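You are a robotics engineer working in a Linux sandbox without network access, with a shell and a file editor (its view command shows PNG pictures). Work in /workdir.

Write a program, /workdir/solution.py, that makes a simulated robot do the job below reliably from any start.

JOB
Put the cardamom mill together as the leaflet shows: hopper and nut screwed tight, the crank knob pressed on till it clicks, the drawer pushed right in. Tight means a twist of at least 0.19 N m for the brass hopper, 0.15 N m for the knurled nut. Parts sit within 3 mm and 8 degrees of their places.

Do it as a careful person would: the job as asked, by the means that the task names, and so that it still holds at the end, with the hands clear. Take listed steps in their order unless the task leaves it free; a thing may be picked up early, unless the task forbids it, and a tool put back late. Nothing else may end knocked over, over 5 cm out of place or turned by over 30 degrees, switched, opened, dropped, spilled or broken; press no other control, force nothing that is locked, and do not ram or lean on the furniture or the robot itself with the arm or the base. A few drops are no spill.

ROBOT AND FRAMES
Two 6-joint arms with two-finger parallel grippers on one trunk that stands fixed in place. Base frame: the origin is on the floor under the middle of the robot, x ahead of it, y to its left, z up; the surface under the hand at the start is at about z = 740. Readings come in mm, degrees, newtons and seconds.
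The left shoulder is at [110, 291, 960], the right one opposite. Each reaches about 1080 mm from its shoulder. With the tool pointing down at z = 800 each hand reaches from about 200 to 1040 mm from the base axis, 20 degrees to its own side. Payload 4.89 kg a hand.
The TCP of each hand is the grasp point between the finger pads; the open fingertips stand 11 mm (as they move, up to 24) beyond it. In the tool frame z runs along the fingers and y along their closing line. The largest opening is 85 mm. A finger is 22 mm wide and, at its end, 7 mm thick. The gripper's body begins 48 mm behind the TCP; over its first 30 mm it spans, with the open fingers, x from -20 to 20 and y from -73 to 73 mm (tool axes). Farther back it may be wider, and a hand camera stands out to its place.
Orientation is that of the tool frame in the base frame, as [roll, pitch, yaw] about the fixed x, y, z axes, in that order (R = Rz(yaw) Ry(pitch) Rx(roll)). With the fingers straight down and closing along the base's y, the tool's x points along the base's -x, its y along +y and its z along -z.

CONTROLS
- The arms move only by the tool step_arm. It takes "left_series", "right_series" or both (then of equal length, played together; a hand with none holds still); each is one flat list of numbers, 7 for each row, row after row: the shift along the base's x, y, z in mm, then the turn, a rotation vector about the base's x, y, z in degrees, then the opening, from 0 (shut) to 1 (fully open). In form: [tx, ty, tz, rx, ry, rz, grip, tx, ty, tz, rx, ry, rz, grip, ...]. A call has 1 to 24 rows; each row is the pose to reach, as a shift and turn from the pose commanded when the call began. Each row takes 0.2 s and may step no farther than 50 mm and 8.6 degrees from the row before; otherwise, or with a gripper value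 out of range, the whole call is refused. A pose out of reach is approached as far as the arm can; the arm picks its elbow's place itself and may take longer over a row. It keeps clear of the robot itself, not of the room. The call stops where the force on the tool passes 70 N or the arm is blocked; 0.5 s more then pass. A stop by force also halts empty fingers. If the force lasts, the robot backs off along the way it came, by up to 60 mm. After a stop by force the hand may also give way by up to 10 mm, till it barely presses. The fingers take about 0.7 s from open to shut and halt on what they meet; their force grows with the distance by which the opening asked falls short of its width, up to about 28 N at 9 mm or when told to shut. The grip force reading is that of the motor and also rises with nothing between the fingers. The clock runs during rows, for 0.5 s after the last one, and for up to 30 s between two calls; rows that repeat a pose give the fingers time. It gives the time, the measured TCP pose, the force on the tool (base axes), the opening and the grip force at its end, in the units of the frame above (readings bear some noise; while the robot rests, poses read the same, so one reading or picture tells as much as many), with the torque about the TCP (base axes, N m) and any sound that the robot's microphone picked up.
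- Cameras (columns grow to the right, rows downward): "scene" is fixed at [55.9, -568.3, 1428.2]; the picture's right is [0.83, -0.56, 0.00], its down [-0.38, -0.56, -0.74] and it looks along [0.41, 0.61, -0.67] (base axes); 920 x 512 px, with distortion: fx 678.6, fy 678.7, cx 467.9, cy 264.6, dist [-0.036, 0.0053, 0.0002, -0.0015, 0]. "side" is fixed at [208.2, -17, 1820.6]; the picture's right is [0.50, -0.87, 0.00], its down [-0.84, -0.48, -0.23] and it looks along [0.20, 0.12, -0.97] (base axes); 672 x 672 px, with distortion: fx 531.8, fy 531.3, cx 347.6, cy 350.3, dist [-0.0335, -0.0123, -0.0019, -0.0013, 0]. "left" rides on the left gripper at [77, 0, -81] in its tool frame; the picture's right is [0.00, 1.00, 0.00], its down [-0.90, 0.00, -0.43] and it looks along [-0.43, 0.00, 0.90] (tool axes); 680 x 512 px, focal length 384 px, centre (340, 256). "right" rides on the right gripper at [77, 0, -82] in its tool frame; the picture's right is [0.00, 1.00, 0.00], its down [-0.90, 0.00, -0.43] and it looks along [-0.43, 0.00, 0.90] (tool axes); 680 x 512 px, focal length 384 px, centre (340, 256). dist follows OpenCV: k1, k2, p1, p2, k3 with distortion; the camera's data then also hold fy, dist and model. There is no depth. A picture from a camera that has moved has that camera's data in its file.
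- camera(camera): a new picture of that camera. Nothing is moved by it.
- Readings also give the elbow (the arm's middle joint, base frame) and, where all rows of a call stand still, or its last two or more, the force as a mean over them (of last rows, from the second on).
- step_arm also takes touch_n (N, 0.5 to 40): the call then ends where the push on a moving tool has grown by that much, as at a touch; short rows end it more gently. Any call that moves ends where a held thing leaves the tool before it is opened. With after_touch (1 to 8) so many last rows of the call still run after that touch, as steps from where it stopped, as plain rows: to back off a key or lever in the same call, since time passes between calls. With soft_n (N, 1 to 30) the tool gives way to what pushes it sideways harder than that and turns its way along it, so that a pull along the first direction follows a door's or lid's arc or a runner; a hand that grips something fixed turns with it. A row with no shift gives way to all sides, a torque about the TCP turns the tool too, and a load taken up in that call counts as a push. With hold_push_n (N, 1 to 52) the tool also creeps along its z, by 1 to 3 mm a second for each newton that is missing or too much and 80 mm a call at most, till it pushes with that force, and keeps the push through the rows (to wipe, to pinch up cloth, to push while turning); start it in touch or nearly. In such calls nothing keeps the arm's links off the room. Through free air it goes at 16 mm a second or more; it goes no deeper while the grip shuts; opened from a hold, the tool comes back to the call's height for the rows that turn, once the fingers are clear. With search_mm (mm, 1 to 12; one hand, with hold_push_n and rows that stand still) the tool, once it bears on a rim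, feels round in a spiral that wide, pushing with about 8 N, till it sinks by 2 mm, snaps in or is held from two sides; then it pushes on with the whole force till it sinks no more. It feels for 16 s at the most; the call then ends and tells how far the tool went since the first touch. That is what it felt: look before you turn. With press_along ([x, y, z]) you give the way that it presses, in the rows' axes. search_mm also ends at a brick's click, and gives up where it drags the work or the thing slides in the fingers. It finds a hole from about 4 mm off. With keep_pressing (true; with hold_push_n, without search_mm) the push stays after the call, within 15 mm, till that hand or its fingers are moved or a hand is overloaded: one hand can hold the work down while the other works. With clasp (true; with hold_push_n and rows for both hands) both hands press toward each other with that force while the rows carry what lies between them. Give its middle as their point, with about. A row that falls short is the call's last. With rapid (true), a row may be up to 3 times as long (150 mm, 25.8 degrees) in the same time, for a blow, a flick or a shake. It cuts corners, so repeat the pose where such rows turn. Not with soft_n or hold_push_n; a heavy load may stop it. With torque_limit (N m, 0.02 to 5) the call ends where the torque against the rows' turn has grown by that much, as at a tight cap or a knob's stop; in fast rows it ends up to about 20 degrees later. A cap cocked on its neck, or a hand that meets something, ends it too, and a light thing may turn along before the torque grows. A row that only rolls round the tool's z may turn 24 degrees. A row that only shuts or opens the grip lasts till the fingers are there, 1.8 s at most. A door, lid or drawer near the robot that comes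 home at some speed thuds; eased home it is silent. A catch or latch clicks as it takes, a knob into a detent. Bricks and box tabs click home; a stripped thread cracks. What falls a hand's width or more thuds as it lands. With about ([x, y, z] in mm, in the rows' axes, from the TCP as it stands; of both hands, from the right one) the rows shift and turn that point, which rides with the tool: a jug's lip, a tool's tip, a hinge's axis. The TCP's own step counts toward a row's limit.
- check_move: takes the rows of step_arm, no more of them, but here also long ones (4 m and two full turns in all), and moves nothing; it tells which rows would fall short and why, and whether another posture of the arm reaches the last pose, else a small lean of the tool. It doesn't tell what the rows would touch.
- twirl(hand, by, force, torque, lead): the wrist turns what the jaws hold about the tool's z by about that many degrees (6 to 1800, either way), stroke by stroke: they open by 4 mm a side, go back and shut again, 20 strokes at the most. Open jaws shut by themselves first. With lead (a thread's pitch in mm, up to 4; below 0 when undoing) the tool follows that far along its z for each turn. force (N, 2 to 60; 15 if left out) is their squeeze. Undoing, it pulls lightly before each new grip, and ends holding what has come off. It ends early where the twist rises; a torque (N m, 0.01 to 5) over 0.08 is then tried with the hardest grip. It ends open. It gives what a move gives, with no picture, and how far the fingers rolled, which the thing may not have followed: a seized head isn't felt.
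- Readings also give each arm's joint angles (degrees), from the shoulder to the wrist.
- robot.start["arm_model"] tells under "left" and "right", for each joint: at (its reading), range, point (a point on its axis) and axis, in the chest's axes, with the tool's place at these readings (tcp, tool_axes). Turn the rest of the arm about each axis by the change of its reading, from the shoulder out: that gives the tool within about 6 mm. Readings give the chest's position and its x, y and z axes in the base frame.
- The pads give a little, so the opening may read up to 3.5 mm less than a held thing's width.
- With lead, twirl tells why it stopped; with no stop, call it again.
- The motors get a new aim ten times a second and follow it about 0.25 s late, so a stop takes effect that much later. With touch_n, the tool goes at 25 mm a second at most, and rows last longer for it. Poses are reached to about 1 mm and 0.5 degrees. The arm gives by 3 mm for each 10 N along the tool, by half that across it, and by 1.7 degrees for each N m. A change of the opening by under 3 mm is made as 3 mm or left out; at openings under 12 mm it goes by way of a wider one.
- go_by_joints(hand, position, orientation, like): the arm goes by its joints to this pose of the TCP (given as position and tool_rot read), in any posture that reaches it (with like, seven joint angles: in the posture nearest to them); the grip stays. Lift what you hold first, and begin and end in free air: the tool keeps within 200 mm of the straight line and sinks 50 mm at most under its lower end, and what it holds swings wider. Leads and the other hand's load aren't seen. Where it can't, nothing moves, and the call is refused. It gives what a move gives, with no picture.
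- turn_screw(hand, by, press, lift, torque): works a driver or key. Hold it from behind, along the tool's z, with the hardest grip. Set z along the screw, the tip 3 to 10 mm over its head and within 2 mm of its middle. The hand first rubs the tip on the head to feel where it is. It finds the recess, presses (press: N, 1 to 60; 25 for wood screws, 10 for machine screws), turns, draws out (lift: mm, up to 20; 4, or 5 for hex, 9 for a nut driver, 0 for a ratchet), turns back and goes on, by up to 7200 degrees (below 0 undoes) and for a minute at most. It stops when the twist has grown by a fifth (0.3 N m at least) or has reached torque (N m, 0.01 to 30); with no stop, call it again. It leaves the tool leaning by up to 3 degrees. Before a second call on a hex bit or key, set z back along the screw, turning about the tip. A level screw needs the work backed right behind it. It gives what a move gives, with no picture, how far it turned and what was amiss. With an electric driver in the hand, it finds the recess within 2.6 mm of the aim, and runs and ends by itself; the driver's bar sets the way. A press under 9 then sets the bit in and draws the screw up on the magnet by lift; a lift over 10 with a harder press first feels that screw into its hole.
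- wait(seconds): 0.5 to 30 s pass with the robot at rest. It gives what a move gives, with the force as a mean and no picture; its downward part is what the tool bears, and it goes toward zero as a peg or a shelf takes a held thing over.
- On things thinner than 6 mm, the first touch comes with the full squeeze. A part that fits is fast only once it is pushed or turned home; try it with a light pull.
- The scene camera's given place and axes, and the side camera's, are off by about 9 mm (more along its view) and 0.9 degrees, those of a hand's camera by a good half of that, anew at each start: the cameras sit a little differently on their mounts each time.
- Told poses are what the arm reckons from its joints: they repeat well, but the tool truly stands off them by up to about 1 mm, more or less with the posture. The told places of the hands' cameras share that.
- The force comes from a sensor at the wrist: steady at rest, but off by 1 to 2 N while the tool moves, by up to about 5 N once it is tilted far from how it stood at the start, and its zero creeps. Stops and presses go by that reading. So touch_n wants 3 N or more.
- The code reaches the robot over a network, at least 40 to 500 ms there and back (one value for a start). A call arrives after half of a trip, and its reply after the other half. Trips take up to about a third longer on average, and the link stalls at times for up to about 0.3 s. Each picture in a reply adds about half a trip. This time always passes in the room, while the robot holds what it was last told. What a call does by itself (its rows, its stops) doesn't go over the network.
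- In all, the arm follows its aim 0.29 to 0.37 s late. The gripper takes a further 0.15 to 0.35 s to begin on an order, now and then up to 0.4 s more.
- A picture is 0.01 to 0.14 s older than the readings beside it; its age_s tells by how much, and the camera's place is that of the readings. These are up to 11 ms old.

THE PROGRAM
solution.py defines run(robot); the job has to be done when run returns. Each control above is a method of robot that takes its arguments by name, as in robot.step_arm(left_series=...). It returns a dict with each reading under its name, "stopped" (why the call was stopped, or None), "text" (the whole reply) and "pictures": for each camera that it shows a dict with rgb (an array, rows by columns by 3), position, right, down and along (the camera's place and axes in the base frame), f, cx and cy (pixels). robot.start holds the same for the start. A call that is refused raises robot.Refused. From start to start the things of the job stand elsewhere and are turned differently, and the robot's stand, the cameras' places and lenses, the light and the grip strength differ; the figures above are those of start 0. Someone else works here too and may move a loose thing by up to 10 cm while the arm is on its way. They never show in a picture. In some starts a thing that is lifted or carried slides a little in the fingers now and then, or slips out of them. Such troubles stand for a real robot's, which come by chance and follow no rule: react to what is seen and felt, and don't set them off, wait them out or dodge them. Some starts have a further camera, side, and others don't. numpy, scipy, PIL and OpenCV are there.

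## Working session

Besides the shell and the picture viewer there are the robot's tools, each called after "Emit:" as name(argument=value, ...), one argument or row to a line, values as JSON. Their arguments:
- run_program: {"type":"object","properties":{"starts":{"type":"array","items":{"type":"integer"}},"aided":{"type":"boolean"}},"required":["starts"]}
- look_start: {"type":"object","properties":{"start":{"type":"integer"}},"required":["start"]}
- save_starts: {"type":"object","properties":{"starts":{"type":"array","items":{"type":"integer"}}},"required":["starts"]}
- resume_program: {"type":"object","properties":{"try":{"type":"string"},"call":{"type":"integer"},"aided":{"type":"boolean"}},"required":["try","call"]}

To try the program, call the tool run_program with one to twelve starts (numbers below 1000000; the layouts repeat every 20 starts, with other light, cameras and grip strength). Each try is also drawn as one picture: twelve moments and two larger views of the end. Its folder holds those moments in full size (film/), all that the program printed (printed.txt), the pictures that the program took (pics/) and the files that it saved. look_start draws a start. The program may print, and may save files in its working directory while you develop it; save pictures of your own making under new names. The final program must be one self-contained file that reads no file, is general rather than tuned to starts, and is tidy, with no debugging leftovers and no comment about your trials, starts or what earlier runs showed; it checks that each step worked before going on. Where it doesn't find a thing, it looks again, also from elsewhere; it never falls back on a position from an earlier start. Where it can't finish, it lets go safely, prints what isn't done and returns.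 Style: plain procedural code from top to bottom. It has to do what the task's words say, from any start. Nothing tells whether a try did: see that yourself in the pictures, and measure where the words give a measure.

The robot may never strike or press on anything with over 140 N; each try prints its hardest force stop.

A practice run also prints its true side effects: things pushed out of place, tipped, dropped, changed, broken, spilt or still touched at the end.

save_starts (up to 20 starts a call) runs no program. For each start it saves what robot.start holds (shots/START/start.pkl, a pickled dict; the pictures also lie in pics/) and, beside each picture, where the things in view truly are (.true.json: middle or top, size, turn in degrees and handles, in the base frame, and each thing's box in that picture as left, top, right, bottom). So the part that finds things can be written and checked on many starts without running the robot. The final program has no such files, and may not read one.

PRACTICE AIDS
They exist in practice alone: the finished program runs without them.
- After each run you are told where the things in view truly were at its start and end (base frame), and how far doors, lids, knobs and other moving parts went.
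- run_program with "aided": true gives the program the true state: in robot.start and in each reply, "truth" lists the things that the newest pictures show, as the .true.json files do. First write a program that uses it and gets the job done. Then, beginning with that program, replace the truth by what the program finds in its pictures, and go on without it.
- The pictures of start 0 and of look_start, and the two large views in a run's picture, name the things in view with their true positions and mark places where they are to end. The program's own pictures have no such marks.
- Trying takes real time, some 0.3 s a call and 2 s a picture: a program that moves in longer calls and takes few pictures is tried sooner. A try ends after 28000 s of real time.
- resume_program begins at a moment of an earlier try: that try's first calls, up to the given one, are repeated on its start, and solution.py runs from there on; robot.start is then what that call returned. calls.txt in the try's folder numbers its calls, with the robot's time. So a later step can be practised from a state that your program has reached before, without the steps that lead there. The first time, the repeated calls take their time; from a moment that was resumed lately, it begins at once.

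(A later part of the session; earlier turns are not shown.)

```bash
cd /workdir && wc -l src/* && cat build.py && cat devhooks.py && cat droptest.py && cat sumlog.py
```

```text
   61 src/a_geom.py
  125 src/b_shape.py
   32 src/c_models.py
  116 src/d_fit.py
  127 src/e_arm.py
   84 src/f_cal.py
  223 src/g_find.py
  200 src/h_plan.py
  709 src/i_job.py
 1677 total
import sys,glob,re
head='import functools\nimport itertools\nimport re\n\nimport cv2\nimport numpy as np\nfrom scipy.spatial.transform import Rotation\n\n'
parts=[open(f).read() for f in sorted(glob.glob('src/*.py'))]
s=head+'\n\n'.join(parts)
if sys.argv[1:]==['final']:
    s=open('doc.txt').read()+''.join(l for l in s.splitlines(True) if not l.rstrip().endswith('# DEV'))
else:
    s+='\n\n'+open('devhooks.py').read()+'\n'+''.join(open(f).read() for f in sys.argv[1:])
open('solution.py','w').write(s)
import pickle, time, os, json
np.set_printoptions(precision=2,suppress=True,linewidth=250)
DEVN=[0,0,0];DEVT=time.process_time()
def dev_saw(hand,picture,view):
    DEVN[0]+=1;view['n']=DEVN[0]
    d=dict(f=picture['f'],cx=picture['cx'],cy=picture['cy'],jpg=cv2.imencode('.png',picture['rgb'])[1],tool=view['tool'],hand=hand,opening=opening(hand),mount=state['mount'][hand],held=dict(state['held']),clock=state['now']['clock'],tag=state.get('tag'),grey=state['grey'].get(hand),places=dict(places),mounted=dict(mounted),leaflet=SHAPES.get('leaflet'))
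    pickle.dump(d,open(f'v{DEVN[0]:03d}_{hand}_{state.get("tag")}.pkl','wb'))
def log(*a):
    with open('log.txt','a') as f: print('[%.0f v%d c%d]'%(state['now']['clock'],DEVN[0],DEVN[1]),*a,file=f)
def stage(t): state['tag']=t.replace(' ','_');log('==',t,'cpu %.0f'%(time.process_time()-DEVT))
def ps(T): return f"{T[:3,3]} yaw {heading(T[:3,0]):.1f} tilt {T[:2,2]*57.3}"
def dev_call(control,arguments,reply):
    DEVN[1]+=1
    extra=[l[:200] for l in reply['text'].split('\n') if l and not l.startswith(('clock','left_','right_','chest','right joints','left joints','stopped','fingers rolled','strokes','the commanded pose now'))]
    s=reply['stopped']
    if extra or (s and 'changed by as much as was asked' not in s): log('   call',control,s,extra)
def dev_steps(steps): return steps
def dev_done(steps): pass
def dev_fail():
    DEVN[2]+=1
    return 12*(DEVN[2]>=MAXFAIL)
MAXFAIL=10
# practice only: opens the fingers once per part on the first carry, to exercise the recovery
MAXFAIL=30
DROPPED=set();_travel=travel
RNG=np.random.default_rng(int(abs(hash(os.getcwd()))%100000))
def travel(hand,goal):
    if hand in state['held'] and state['tag'].endswith('_put') and state['held'][hand][0] not in DROPPED:
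        name=state['held'][hand][0];DROPPED.add(name)
        a=state['aim'][hand];d=(goal-a)[:3,3]*[1,1,0];far=RNG.uniform(0,min(130,max(5,norm(d)-110)))
        up=shift(0,0,RNG.uniform(40,110) if name!='shaft' else 30)@a
        _travel(hand,frame(unit(d)*far+RNG.normal(0,8,3)*[1,1,0])@up)
        log('DROP',name,tool(hand)[:3,3]);state['held'].pop(hand)
        set_grip(hand,opening(hand)+14)
        raise Trouble(f'the {name} was dropped for practice')
    _travel(hand,goal)
"""usage: sumlog.py dir... : compact summary of the logs"""
import sys,re
for d in sys.argv[1:]:
    L=open(d+'/log.txt').read().splitlines()
    print('#####',d,L[-1][:20])
    out=[];pecks=0;cur=''
    for l in L:
        m=re.match(r'\[(\d+) v(\d+) c(\d+)\] (.*)',l)
        if not m: continue
        t,v,c,r=m.groups();w=r.split()
        if w[0]=='==':
            if w[1]=='survey': out.append(f'\n  <survey {t}>')
            elif 'pick' in w: out.append(f'\n  {t} v{v} {w[1]}:')
            elif 'turn' in w or w[1]=='cabinet': out.append(f'\n  {t} v{v} {w[1]}:')
        elif w[0]=='route': out.append(('L' if 'left' in r else 'R')+('' if 'True' in r else '(stage)'))
        elif w[0]=='close': out.append('c'+w[-3][1:])
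        elif w[0]=='held': out.append('h'+'/'.join(x[1:] for x in re.findall(r'\] (\d\.\d\d)',r)))
        elif w[0]=='peck': out.append(('z' if '] 3 z' in r else '>')+re.search(r'z (\S+)',r).group(1))
        elif w[0]=='inspect': out.append('far'+w[-3]+'('+w[-1][1:]+')')
        elif w[0]=='TROUBLE': out.append(f'\n   !!! {t} v{v} '+r[8:])
        elif w[0]=='call' and 'twist at the wrist rose' not in r: out.append('{'+r.strip()[5:150]+'}')
        elif w[0]=='slide': out.append('y'+re.findall(r'-?[\d.]+',r)[1])
        elif w[0] in('touched','check','shift'): out.append('{'+r[:130]+'}')
        elif w[0]=='crank' and w[1]=='off': out.append('off'+' '.join(w[3:]))
        elif w[0]=='cabinet' and 'moved' in w and float(w[w.index('moved')-1])<0.55: out.append('cab'+w[w.index('moved')-1])
    print(' '.join(out))
```

```bash
cd /workdir && cat src/a_geom.py src/b_shape.py src/c_models.py
```

```text
# ---------------------------------------------------------------- geometry

X, Y, Z = np.eye(3)
DOWN = np.diag([-1.0, 1.0, -1.0])


def rot(vector):
    return Rotation.from_rotvec(vector, degrees=True).as_matrix()


def rotvec(R):
    return Rotation.from_matrix(R).as_rotvec(degrees=True)


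def norm(v):
    return np.linalg.norm(v, axis=-1)


def unit(v):
    v = np.asarray(v, float)
    return v / np.maximum(norm(v), 1e-9)[..., None]


def frame(p=(0, 0, 0), R=np.eye(3)):
    T = np.eye(4)
    T[:3, :3], T[:3, 3] = R, p
    return T


def shift(x=0.0, y=0.0, z=0.0):
    return frame([x, y, z])


def turn(axis, degrees):
    return frame(R=rot(axis * degrees))


def inv(T):
    return frame(-T[:3, :3].T @ T[:3, 3], T[:3, :3].T)


def apply(T, points):
    return np.asarray(points) @ T[:3, :3].T + T[:3, 3]


def swing(a, b):
    """The shortest rotation vector that takes direction a to direction b."""
    c = np.cross(a, b)
    return unit(c) * np.degrees(np.arctan2(norm(c), a @ b))


def heading(v):
    return float(np.degrees(np.arctan2(v[1], v[0])))


def wrap(degrees, period=360.0):
    return (degrees + period / 2) % period - period / 2


def tilt(T):
    return float(np.degrees(np.arccos(np.clip(T[2, 2], -1, 1))))
# ---------------------------------------------------------------- shapes

def lathe(profile, place=np.eye(4)):
    """A solid of revolution from a closed, anticlockwise (radius, height) outline."""
    profile = np.array(profile, float)
    low = profile[:, 1].min() - 1
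    cells = np.round((profile - [0, low]) * 10).astype(np.int32)
    section = np.zeros((cells[:, 1].max() + 11, cells[:, 0].max() + 11), np.uint8)
    cv2.fillPoly(section, [cells], 1)
    both = np.hstack([section[:, ::-1], section])
    depth = cv2.distanceTransform(both, cv2.DIST_L2, 3) - cv2.distanceTransform(1 - both, cv2.DIST_L2, 3)
    return dict(profile=profile, low=low, depth=depth[:, section.shape[1]:] / 10, place=place, hole=False)


def prism(outline, low, high, hole=False):
    """An upright solid, or a hole, from a convex, anticlockwise (x, y) outline."""
    return dict(outline=np.array(outline, float), low=low, high=high, hole=hole)


def box(x0, x1, y0, y1, z0, z1, hole=False):
    return prism([(x0, y0), (x1, y0), (x1, y1), (x0, y1)], z0, z1, hole)


def hexagon(flats, low, high, hole=False):
    angles = np.radians(np.arange(30, 390, 60))
    return prism(np.c_[np.cos(angles), np.sin(angles)] * flats / np.sqrt(3), low, high, hole)


def depth_in(solids, points):
    """About how far each point lies inside the solids; below 0 outside."""
    total = np.full(len(points), -9.0)
    for s in solids:
        if "profile" in s:
            p = apply(inv(s["place"]), points)
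            rows, columns = s["depth"].shape
            i = np.clip(np.round((p[:, 2] - s["low"]) * 10), 0, rows - 1).astype(int)
            j = np.clip(np.round(np.hypot(p[:, 0], p[:, 1]) * 10), 0, columns - 1).astype(int)
            d = s["depth"][i, j]
        else:
            inward = unit(np.roll(s["outline"], -1, 0) - s["outline"]) @ [[0, 1], [-1, 0]]
            d = (inward @ points[:, :2].T - (inward * s["outline"]).sum(1)[:, None]).min(0)
            d = np.minimum(d, np.minimum(points[:, 2] - s["low"], s["high"] - points[:, 2]))
        total = np.minimum(total, -d) if s["hole"] else np.maximum(total, d)
    return total


def stations(a, b, gap):
    n = max(1, round(norm(b - a) / gap))
    return a + (b - a) * ((np.arange(n) + 0.5) / n)[:, None]


def shape(solids, gap=1.5, lines=()):
    """Points along the lines and the sharp edges of the solids, and along their round sides for the outline."""
    def straight(a, b):
        points = stations(np.array(a), np.array(b), gap)
        return np.c_[points, np.tile(unit(np.subtract(b, a)), (len(points), 1))]

    edges, sides, rounds, hulls = [straight(a, b) for a, b in lines], [], [np.zeros((0, 12))], []
    for s in solids:
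        curves = []
        if "profile" in s:
            outline, R, hull = s["profile"], s["place"][:3, :3], []
            for before, (r, z), after in zip(np.roll(outline, 1, 0), outline, np.roll(outline, -1, 0)):
                came, way = unit((r, z) - before), unit(after - (r, z))
                a = np.linspace(0, 2 * np.pi, max(12, int(6.3 * r / gap)), endpoint=False)
                ring = np.c_[np.cos(a), np.sin(a), 0 * a]
                circle = np.c_[apply(s["place"], ring * r + Z * z), np.cross(Z, ring) @ R.T]
                hull.append(circle[:, :3])
                if r > 0 and came @ way < 0.75:
                    curves.append(circle)
                elif r > 0 and came[0] * way[1] > came[1] * way[0]:
                    rounds.append(np.hstack([circle, *((ring * d[1] - Z * d[0]) @ R.T for d in (came, way))]))
                if way[1] > 0.3:
                    sides += [[*apply(s["place"], Z * h), *R[:, 2], radius, *way]
                              for radius, h in stations(np.array([r, z]), after, gap)]
        else:
            hull = low, high = [np.c_[s["outline"], np.full(len(s["outline"]), z)] for z in (s["low"], s["high"])]
            curves = [straight(a, b) for a, b in [*zip(low, np.roll(low, 1, 0)), *zip(high, np.roll(high, 1, 0)), *zip(low, high)]]
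        if not s["hole"]:
            hulls.append(np.vstack(hull))
        curves = np.vstack(curves)
        u = unit(np.cross(curves[:, 3:], [0.31, 0.52, 0.79]))
        v = np.cross(curves[:, 3:], u)
        filled = sum((depth_in(solids, curves[:, :3] + 0.7 * (np.cos(a) * u + np.sin(a) * v)) > 0).astype(int)
                     for a in np.linspace(0, 2 * np.pi, 24, endpoint=False))
        edges.append(curves[(abs(filled - 12) > 1) & (filled > 2) & (filled < 21)])
    edges, rounds = np.vstack(edges), np.vstack(rounds)
    corners = np.vstack([edges[:, :3], rounds[:, :3], *hulls])
    low, high = corners.min(0), corners.max(0)
    probes = np.random.default_rng(0).uniform(low, high, (1500, 3))
    return dict(solids=solids, points=edges[:, :3], tangents=edges[:, 3:], sides=np.reshape(sides, (-1, 9)), rounds=rounds,
                hulls=hulls, corners=corners, inside=probes[depth_in(solids, probes) > 0.6][:150],
                middle=(low + high) / 2, reach=norm(high - low) / 2)


def outline_points(model, eye):
    """Edge and outline points, with their tangents, for an eye in the model's own frame."""
    centre, axis, (radius, outward, upward) = model["sides"][:, :3], model["sides"][:, 3:6], model["sides"][:, 6:].T
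    along = ((eye - centre) * axis).sum(1)
    across = eye - centre - axis * along[:, None]
    cosine = (radius + outward / upward * along) / np.maximum(norm(across), 1e-6)
    ok = abs(cosine) < 0.95
    sine = np.sqrt(1 - np.minimum(cosine ** 2, 1))
    rounds = model["rounds"]
    rim = ((eye - rounds[:, :3]) * rounds[:, 6:9]).sum(1) * ((eye - rounds[:, :3]) * rounds[:, 9:]).sum(1) < 0
    points, tangents = [model["points"], rounds[rim, :3]], [model["tangents"], rounds[rim, 3:6]]
    for sign in (1, -1):
        out = unit(across) * cosine[:, None] + sign * np.cross(axis, unit(across)) * sine[:, None]
        points.append((centre + out * radius[:, None])[ok])
        tangents.append((out * outward[:, None] + axis * upward[:, None])[ok])
    return np.vstack(points), np.vstack(tangents)


def hidden(model, pose, points, eye):
    """Which points the model, standing at pose, hides from the eye."""
    points, eye = apply(inv(pose), points), apply(inv(pose), eye)
    way = unit(eye - points)
    nearest = ((model["middle"] - points) * way).sum(1)
    near = norm(points + way * nearest[:, None] - model["middle"]) < model["reach"]
    start = np.maximum(nearest - model["reach"], 0.6)[near]
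    steps = start[:, None] + np.linspace(0, 1, 36) ** 1.4 * (nearest[near] + model["reach"] - start)[:, None]
    probes = points[near, None] + way[near, None] * steps[..., None]
    result = np.zeros(len(points), bool)
    result[near] = (depth_in(model["solids"], probes.reshape(-1, 3)) > 0.22).reshape(steps.shape).any(1)
    return result
def tube(inner, outer, low, high, place=np.eye(4)):
    return lathe([(inner, low), (outer, low), (outer, high), (inner, high)], place)


def peg(radius, low, high, place=np.eye(4)):
    return lathe([(0, low), (radius, low), (radius, high - 0.8), (radius - 0.8, high), (0, high)], place)


SHAPES = {
    "cabinet": shape([box(-65, 65, -75, 75, 0, 12), box(-46, 46, -45, 45, 12, 51), box(-50, 50, -50, 50, 51, 76),
                      box(-29, 29, -60, 36, 12, 51, hole=True), tube(20.3, 24.3, 76, 86),
                      box(-26, 26, -4.5, 4.5, 76, 88, hole=True), dict(tube(0, 4.3, 50, 77), hole=True)], 3),
    "shaft": shape([tube(0, 4, 0, 18), hexagon(10, 18, 103.6), box(-3.5, 3.5, -3.5, 3.5, 103.6, 114.6), peg(2.9, 114.6, 129.5)], 1.2),
    "cone burr": shape([lathe([(0, 0), (13.2, 0), (13.2, 3.7), (9.85, 14.7), (9.85, 26), (0, 26)]), hexagon(10.5, -1, 27, hole=True)], 1),
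    "ring burr": shape([tube(14.5, 19.4, 0, 22), box(18, 23.8, -3, 3, 0, 22), box(-23.8, -18, -3, 3, 0, 22)]),
    "hopper": shape([lathe([(25.4, 0), (29.1, 0), (29.1, 20), (28.4, 22), (28.4, 57.9), (25.4, 57.2), (25.4, 26.5), (16.3, 26.5),
                            (16.3, 22), (25.4, 22)])], 2),
    "bearing ring": shape([lathe([(21, 0), (24.5, 0), (24.5, 6.2), (28.5, 6.2), (28.5, 14), (21, 14)]), tube(6.25, 10, 0, 14),
                           box(9, 23, -3, 3, 4.5, 14), box(-23, -9, -3, 3, 4.5, 14)], 2),
    "lid": shape([lathe([(6.5, 0), (28.4, 0), (28.4, 10), (7.7, 10), (6.5, 8.8)])], 2),
    "crank": shape([box(-9.9, 9.9, -9.9, 9.9, 0, 11.8), box(9.9, 77.8, -6.7, 6.7, 0.3, 5.7), peg(3.5, 5.7, 23.5, shift(70)),
                    box(-3.7, 3.7, -3.7, 3.7, -1, 13, hole=True)]),
    "washer": shape([tube(3.8, 10.9, 0, 4)], 1),
    "nut": shape([lathe([(3.4, 0), (9, 0), (9, 5), (12.8, 5), (12.8, 15), (4, 15), (3.4, 14.4)])], 1),
    "knob": shape([lathe([(3.5, 0), (11.2, 0), (11.2, 19), (13.75, 24.9), (13.75, 29.7), (12.5, 32), (9.5, 33.7), (0, 33.7),
                          (0, 20), (3.5, 20)])], 1.2),
    "drawer": shape([box(-28, 28, -40, 40, 0, 35), box(-24, 24, -36.2, 36.2, 4, 36, hole=True),
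                     lathe([(0, 0), (5, 0), (5, 9.2), (7.8, 9.2), (7.8, 18), (0, 18)], shift(0, -40, 20) @ turn(X, 90))], 2.5),
    "draining board": shape([box(-85, 85, -150, 150, 0, 10), box(-46.5, -38.5, -60, -20, 10, 18), box(20.5, 64.5, -111.5, -103.5, 10, 18),
                             box(20.5, 64.5, -61.5, -53.5, 10, 18), tube(6.5, 13.5, 10, 27, shift(-42.5, 110))], 4),
    "bamboo board": shape([box(-95, 95, -150, 150, 0, 10)], 4),
}
```

```bash
cd /workdir && cat src/d_fit.py src/e_arm.py src/f_cal.py
```

```text
# ---------------------------------------------------------------- fitting a shape to pictures

def project(view, points):
    p = apply(inv(view["camera"]), points)
    return p[..., :2] / np.maximum(p[..., 2:], 1.0) * view["f"] + view["centre"]


def sample(image, pixels):
    pixels = pixels.astype(np.float32)
    return cv2.remap(image, pixels[..., 0], pixels[..., 1], cv2.INTER_CUBIC, borderMode=cv2.BORDER_REPLICATE)


def in_sight(view, points, others=()):
    """Which points lie in the picture and are hidden neither by the fingers nor by the other things."""
    height, width = view["open"].shape
    u, v = project(view, points).T
    ok = (u > 4) & (u < width - 5) & (v > 4) & (v < height - 5)
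    ok[ok] = view["open"][v[ok].astype(int), u[ok].astype(int)]
    for model, pose in others:
        ok[ok] = ~hidden(model, pose, points[ok], view["camera"][:3, 3])
    return ok


def visible_edges(model, pose, view, others=()):
    eye = view["camera"][:3, 3]
    points, tangents = outline_points(model, apply(inv(pose), eye))
    world = apply(pose, points)
    ok = abs((unit(eye - world) * (tangents @ pose[:3, :3].T)).sum(1)) < 0.97
    ok[ok] = in_sight(view, world[ok], [(model, pose), *others])
    return points[ok], tangents[ok]


def nearest_edges(view, points, tangents, spread):
    """For each point: the edge's normal in the picture, the way to the best edge along it, and its clarity."""
    pixels = project(view, points)
    along = unit(project(view, points + 0.1 * tangents) - pixels)
    normal = along @ [[0, 1], [-1, 0]]
    steps = np.arange(-np.ceil(2 * spread + 1), np.ceil(2 * spread + 1) + 0.1, 0.5)
    line = pixels[:, None] + normal[:, None] * steps[:, None]
    strips = [sample(view["image"], line + k * along[:, None]) for k in (-2, -1, 0, 1, 2)]
    mean = sum(strips) / 5
    light = 2 * np.sqrt(np.maximum(mean.mean((1, 2)), 0) + 6)[:, None]
    slope = norm(mean[:, 2:] - mean[:, :-2]) / light
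    lengthwise = norm(strips[4] + strips[3] - strips[1] - strips[0])[:, 2:-2] / 6 / light
    left, middle, right = slope[:, :-2], slope[:, 1:-1], slope[:, 2:]
    offset = steps[2:-2] + np.clip(0.25 * (left - right) / np.minimum(left - 2 * middle + right, -1e-9), -0.25, 0.25)
    clarity = middle ** 2 / (middle ** 2 + (2 * lengthwise) ** 2 + view["grain"] ** 2)
    merit = ((middle >= left) & (middle > right)) * clarity * middle ** 0.4 * np.exp(-0.5 * (offset / spread) ** 2)
    best = np.arange(len(points)), merit.argmax(1)
    return normal, offset[best], clarity[best] * (merit[best] > 0)


def fit(model, pose, views, slack=(5, 5, 5, 10, 10, 10), spreads=(4, 3, 2, 1.5, 1, 1, 0.8, 0.8), others=(), prior=None, pivot=None):
    """Moves the model until its edges lie on those in the views. Slack is how far (mm, degrees) it may
    be from the prior pose. Gives the pose and the share of its visible edges that the views confirm."""
    prior = pose if prior is None else prior
    pivot = model["middle"] if pivot is None else pivot
    stiffness = 1 / np.array(slack, float) ** 2
    score, edges = 0.0, []
    for k, spread in enumerate(spreads):
        if k % 4 == 0:
            edges = [(view, *visible_edges(model, pose, view, others)) for view in views]
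            edges = [e for e in edges if len(e[1]) > 5]
        if not edges:
            return pose, 0.0
        middle = apply(pose, pivot)
        rows, misses, clarities = [], [], []
        for view, points, tangents in edges:
            world = apply(pose, points)
            normal, offset, clarity = nearest_edges(view, world, tangents @ pose[:3, :3].T, spread)
            p = apply(inv(view["camera"]), world)
            pull = np.c_[normal, -(normal * p[:, :2]).sum(1) / p[:, 2]] * (view["f"] / p[:, 2:])
            pull = pull @ view["camera"][:3, :3].T
            rows.append(np.c_[pull, np.radians(np.cross(world - middle, pull))])
            misses.append(offset)
            clarities.append(clarity)
        J, miss, clarity = np.vstack(rows), np.concatenate(misses), np.concatenate(clarities)
        drift = np.r_[middle - apply(prior, pivot), rotvec(pose[:3, :3] @ prior[:3, :3].T)]
        step = np.zeros(6)
        for _ in range(3):
            weight = clarity / (1 + ((miss - J @ step) / spread) ** 2) ** 2 / (spread ** 2 + 1)
            step = np.linalg.solve(J.T @ (J * weight[:, None]) + np.diag(stiffness + 1e-3),
                                   J.T @ (weight * miss) - stiffness * drift)
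        pose = frame(middle + step[:3], rot(step[3:])) @ frame(-middle) @ pose
        score = float(np.mean(clarity * np.exp(-0.5 * ((miss - J @ step) / 0.7) ** 2)))
    return pose, score


def best_fit(model, poses, views, **options):
    return max((fit(model, pose, views, **options) for pose in poses), key=lambda result: result[1])


def finger_reach(opening):
    """How far the fingertips stand beyond the TCP at this opening."""
    return float(np.interp(opening, [0, 20, 40, 60, 72, 85], [24, 23.6, 22, 18.6, 15.6, 11]))


def past_fingers(mount, f, centre, size, opening):
    """The pixels of a hand's camera that the gripper leaves open."""
    mask = np.ones(size, np.uint8)
    view = dict(camera=mount, f=f, centre=centre)
    tip, gap = finger_reach(opening), opening / 2
    for sign in (1, -1):
        for y0, y1, z0, z1, half in ((-0.5, 9, tip - 39, tip + 0.7, 11.7), (6, 15, tip - 39, tip - 6, 9),
                                     (2, 34, tip - 62, tip - 34, 15), (-gap, 0, -75, -55, 20)):
            corners = [(x, sign * (gap + y), z) for x in (-half, half) for y in (y0, y1) for z in (z0, z1)]
            cv2.fillConvexPoly(mask, cv2.convexHull(np.round(project(view, corners)).astype(np.int32)), 0)
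    return mask


def make_view(picture, hand, tool_pose, opening):
    image = cv2.GaussianBlur(picture["rgb"].astype(np.float32), (0, 0), 0.6)
    centre, mount = np.array([picture["cx"], picture["cy"]]) - 0.5, state["mount"][hand]
    return dict(picture=picture, image=image, f=picture["f"], centre=centre, tool=tool_pose, camera=tool_pose @ mount,
                grain=2.5 * float(np.median(norm(np.diff(np.sqrt(image[::3] + 6), axis=1)))), grey=state["grey"].get(hand),
                open=past_fingers(mount, picture["f"], centre, image.shape[:2], opening))
# ---------------------------------------------------------------- the arms

HANDS = ("right", "left")
SIDE = {"left": 1, "right": -1}
state = {}
places = {}   # the pose of each thing that has been found
mounted = {}  # the parts on the mill, with their poses in the cabinet's frame


class Trouble(Exception):
    """A step did not work out."""


def call(control, **arguments):
    reply = getattr(state["robot"], control)(**arguments)
    state["now"].update(reply)
    if any(line.startswith("heard") and ("snap" in line or "click" in line) for line in reply["text"].splitlines()):
        state["fast"].add("knob")
    dev_call(control, arguments, reply)  # DEV
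    return reply


def tool(hand):
    now = state["now"]
    return frame(now[hand + "_position"], Rotation.from_euler("xyz", now[hand + "_tool_rot"], degrees=True).as_matrix())


def opening(hand):
    return float(state["now"][hand + "_opening"])


def force(hand):
    return np.array(state["now"][hand + "_contact_force"], float)


def pointing(p, yaw=0.0, lean=0.0):
    """A tool pose with the fingers down; a lean above 0 takes the camera up and over the TCP."""
    return frame(p, rot(Z * yaw) @ rot(Y * lean) @ DOWN)


def wrist(hand, place, axis):
    """For a TCP and the tool's z: the wrist's middle, the way the arm points, and the second wrist joint's axis."""
    middle = place - 242 * axis
    way = (middle - [60, 420 * SIDE[hand], 0]) * [1, 1, 0]
    ahead = rot(Z * SIDE[hand] * np.degrees(np.arcsin(min(1, 134 / norm(way))))) @ unit(way)
    return middle, ahead, unit(np.cross(axis, np.cross(Z, ahead)))


def to_numbers(hand, pose):
    """A tool pose as place, swing from the vertical and roll of the last joint: straight lines in these stay in range."""
    across = wrist(hand, pose[:3, 3], pose[:3, 2])[2]
    return np.r_[pose[:3, 3], swing(-Z, pose[:3, 2])[:2], heading(-across @ pose[:3, :3])]


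def to_pose(hand, numbers):
    axis = rot([numbers[3], numbers[4], 0]) @ -Z
    across = wrist(hand, numbers[:3], axis)[2]
    return frame(numbers[:3], np.c_[-across, np.cross(across, axis), axis] @ rot(Z * -numbers[5]))


def path(hand, start, goals, step=46.0, degrees=7.5):
    poses, a = [], to_numbers(hand, start)
    for goal in goals:
        b = to_numbers(hand, goal)
        fine = [to_pose(hand, a + (b - a) * k / 8) for k in range(9)]
        turned = max(norm(rotvec(p[:3, :3] @ q[:3, :3].T)) for p, q in zip(fine, fine[1:])) * 8
        n = int(max(1, np.ceil(norm((b - a)[:3]) / step), np.ceil(turned / degrees)))
        poses += [to_pose(hand, a + (b - a) * k / n) for k in range(1, n + 1)]
        a = b
    return poses


def series(hand, poses):
    """The poses as rows. A turn is counted on past a half turn, so that it keeps its sense."""
    aim, rows, turned = state["aim"][hand], [], np.zeros(3)
    for pose in poses:
        vector = rotvec(pose[:3, :3] @ aim[:3, :3].T)
        turned = min((vector + k * unit(vector) for k in (0, -360, 360)), key=lambda other: norm(other - turned))
        rows += [*(pose[:3, 3] - aim[:3, 3]), *turned, state["grip"][hand] / 85]
    return {hand + "_series": [float(number) for number in rows]}


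def play(hand, poses, **options):
    """Runs through the poses and tells whether it was stopped. state["aim"] keeps the commanded pose."""
    for first in range(0, len(poses), 24):
        part = poses[first:first + 24]
        stopped = call("step_arm", **series(hand, part), **options)["stopped"]
        state["aim"][hand] = tool(hand) if stopped or "hold_push_n" in options else part[-1]
        if hand in state["held"] and ("left the tool" in (stopped or "") or opening(hand) < 3):
            raise Trouble(f"the {state['held'].pop(hand)[0]} slipped out")
        if stopped:
            return True
    return False


def move(hand, *goals, step=46.0, degrees=7.5):
    """A move through free air, made good once if it ends off its last goal."""
    for _ in range(2):
        poses = path(hand, state["aim"][hand], goals, step, degrees)
        stopped = play(hand, poses + poses[-1:] * 2)
        state["aim"][hand], goals = tool(hand), goals[-1:]
        miss = norm((tool(hand) - goals[0])[:3, 3])
        if stopped or miss < 1.5:
            break
    if stopped or miss > 4:
        state["barred"].append((hand, goals[0]))
        raise Trouble(f"the {hand} arm was held up")


def feel(hand, *goals, step=2.5, touch=3):
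    """A slow move that ends at a touch; tells whether there was one."""
    poses = path(hand, state["aim"][hand], goals, step)
    return play(hand, poses + poses[-1:] * 2, touch_n=touch)


def set_grip(hand, width):
    width = float(np.clip(width, 0, 85))
    if width != state["grip"][hand]:
        state["grip"][hand] = width
        play(hand, [state["aim"][hand]])


def look(hand):
    picture = state["robot"].camera(camera=hand)["pictures"][hand]
    view = make_view(picture, hand, tool(hand), opening(hand))
    dev_saw(hand, picture, view)  # DEV
    return view
# ---------------------------------------------------------------- how the hand cameras truly sit

NOMINAL_MOUNT = frame([76.8, 0, -81.25], rot(Y * -25.5) @ rot(Z * 90))
OPEN_FINGERS = shape([], 0.7, [line for s in (1, -1) for line in (
    [(-10.6, 42.6 * s, -22), (-10.6, 42.6 * s, 6)], [(-5.5, 42.6 * s, 10.85), (7.5, 42.6 * s, 10.85)],
    [(11.55, 43.87 * s, -24), (11.55, 43.87 * s, 6)], [(11.55, 48.96 * s, -24), (11.55, 48.96 * s, 6)],
    [(11.55, 44.5 * s, -26.77), (11.55, 48.5 * s, -26.77)])])


def features(view):
    if "features" in view:
        return view["features"]
    grey = cv2.createCLAHE(2.0, (4, 4)).apply(cv2.cvtColor(view["picture"]["rgb"], cv2.COLOR_RGB2GRAY))
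    finder = cv2.SIFT_create(1200, contrastThreshold=0.02, enable_precise_upscale=True)
    spots, looks = finder.detectAndCompute(grey, view["open"])
    pixels = np.array([spot.pt for spot in spots])
    rays = unit(np.c_[(pixels - view["centre"]) / view["f"], np.ones(len(pixels))])
    view["features"] = rays, np.sqrt(looks / looks.sum(1, keepdims=True))
    return view["features"]


def matched_rays(views):
    found, matches = [features(view) for view in views], []
    for i, (rays_a, looks_a) in enumerate(found):
        for j, (rays_b, looks_b) in enumerate(found[:i]):
            alike = looks_a @ looks_b.T
            mate, best, index = alike.argmax(1), alike.max(1), np.arange(len(alike))
            mutual = alike.argmax(0)[mate] == index
            alike[index, mate] = 0
            ok = mutual & (1 - best < 0.7 * (1 - alike.max(1)))
            matches.append(np.c_[np.tile([i, j], (ok.sum(), 1)), rays_a[ok], rays_b[mate[ok]]])
    return np.vstack(matches)


def cross_rays(cameras, matches):
    """By how many pixels each pair of rays misses, and the point where they come closest."""
    first, second = cameras[matches[:, 0].astype(int)], cameras[matches[:, 1].astype(int)]
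    a = np.einsum("nij,nj->ni", first[:, :3, :3], matches[:, 2:5])
    b = np.einsum("nij,nj->ni", second[:, :3, :3], matches[:, 5:])
    between, normal = second[:, :3, 3] - first[:, :3, 3], np.cross(a, b)
    size = norm(normal) + 1e-6
    far_a, far_b = ((np.cross(between, ray) * normal).sum(1) / size ** 2 for ray in (b, a))
    return 384 * (between * normal).sum(1) / size / np.hypot(far_a, far_b), first[:, :3, 3] + a * far_a[:, None], size


def adjust_mount(views, matches, mount, slack):
    """The camera's place on the hand that makes the rays of all views meet."""
    def nudge(x):
        return frame(x[:3], rot(x[3:6]))

    def cameras(x):
        return np.array([view["tool"] @ nudge(x[6 * k + 6:]) for k, view in enumerate(views)]) @ nudge(x) @ mount

    x = np.zeros(6 + 6 * len(views))
    stiffness = 1 / np.r_[[slack] * 3, [0.5] * 3, ([0.2] * 3 + [0.04] * 3) * len(views)] ** 2
    miss, points, _ = cross_rays(cameras(x), matches)
    matches = matches[(abs(miss) < 30) & (points[:, 2] > 650) & (points[:, 2] < 1040)]
    for spread in (10, 5, 2.5, 1.2, 0.6, 0.5, 0.4):
        miss = cross_rays(cameras(x), matches)[0]
        J = np.array([cross_rays(cameras(x + 1e-4 * d), matches)[0] - miss for d in np.eye(len(x))]).T / 1e-4
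        weight = 1 / (1 + (miss / spread) ** 2) ** 2 / (3 * spread ** 2)
        x -= np.linalg.solve(J.T @ (J * weight[:, None]) + np.diag(stiffness), J.T @ (weight * miss) + stiffness * x)
    return nudge(x) @ mount


def calibrate(hand, views):
    """Finds the camera's place from the room and from the open fingers, and the table's grey."""
    matches = matched_rays(views)
    mount = adjust_mount(views, matches, NOMINAL_MOUNT, 8)
    steady = dict(views[0], image=sum(view["image"] for view in views) / len(views), camera=mount, open=np.ones_like(views[0]["open"]))
    pose, score = best_fit(OPEN_FINGERS, [shift(x, 0, z) for x in (-2, 0, 2) for z in (-2, 0, 2)], [steady],
                           slack=(3, 3, 3, 0.12, 0.12, 0.12), prior=np.eye(4), pivot=mount[:3, 3])
    if score > 0.7:
        mount = adjust_mount(views, matches, inv(pose) @ mount, 0.1)
    log('cal', hand, mount[:3, 3], 'fingers', pose[:3, 3], '%.2f' % score)  # DEV
    state["mount"][hand] = mount
    state["grey"][hand] = np.median([view["image"][:300:4, ::4] for view in views], axis=(0, 1, 2))
    for view in views:
        view.update(make_view(view["picture"], hand, view["tool"], 85))


def room_points(views):
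    miss, points, angle = cross_rays(np.array([view["camera"] for view in views]), matched_rays(views))
    return points[(abs(miss) < 1.5) & (angle > 0.15)]
```

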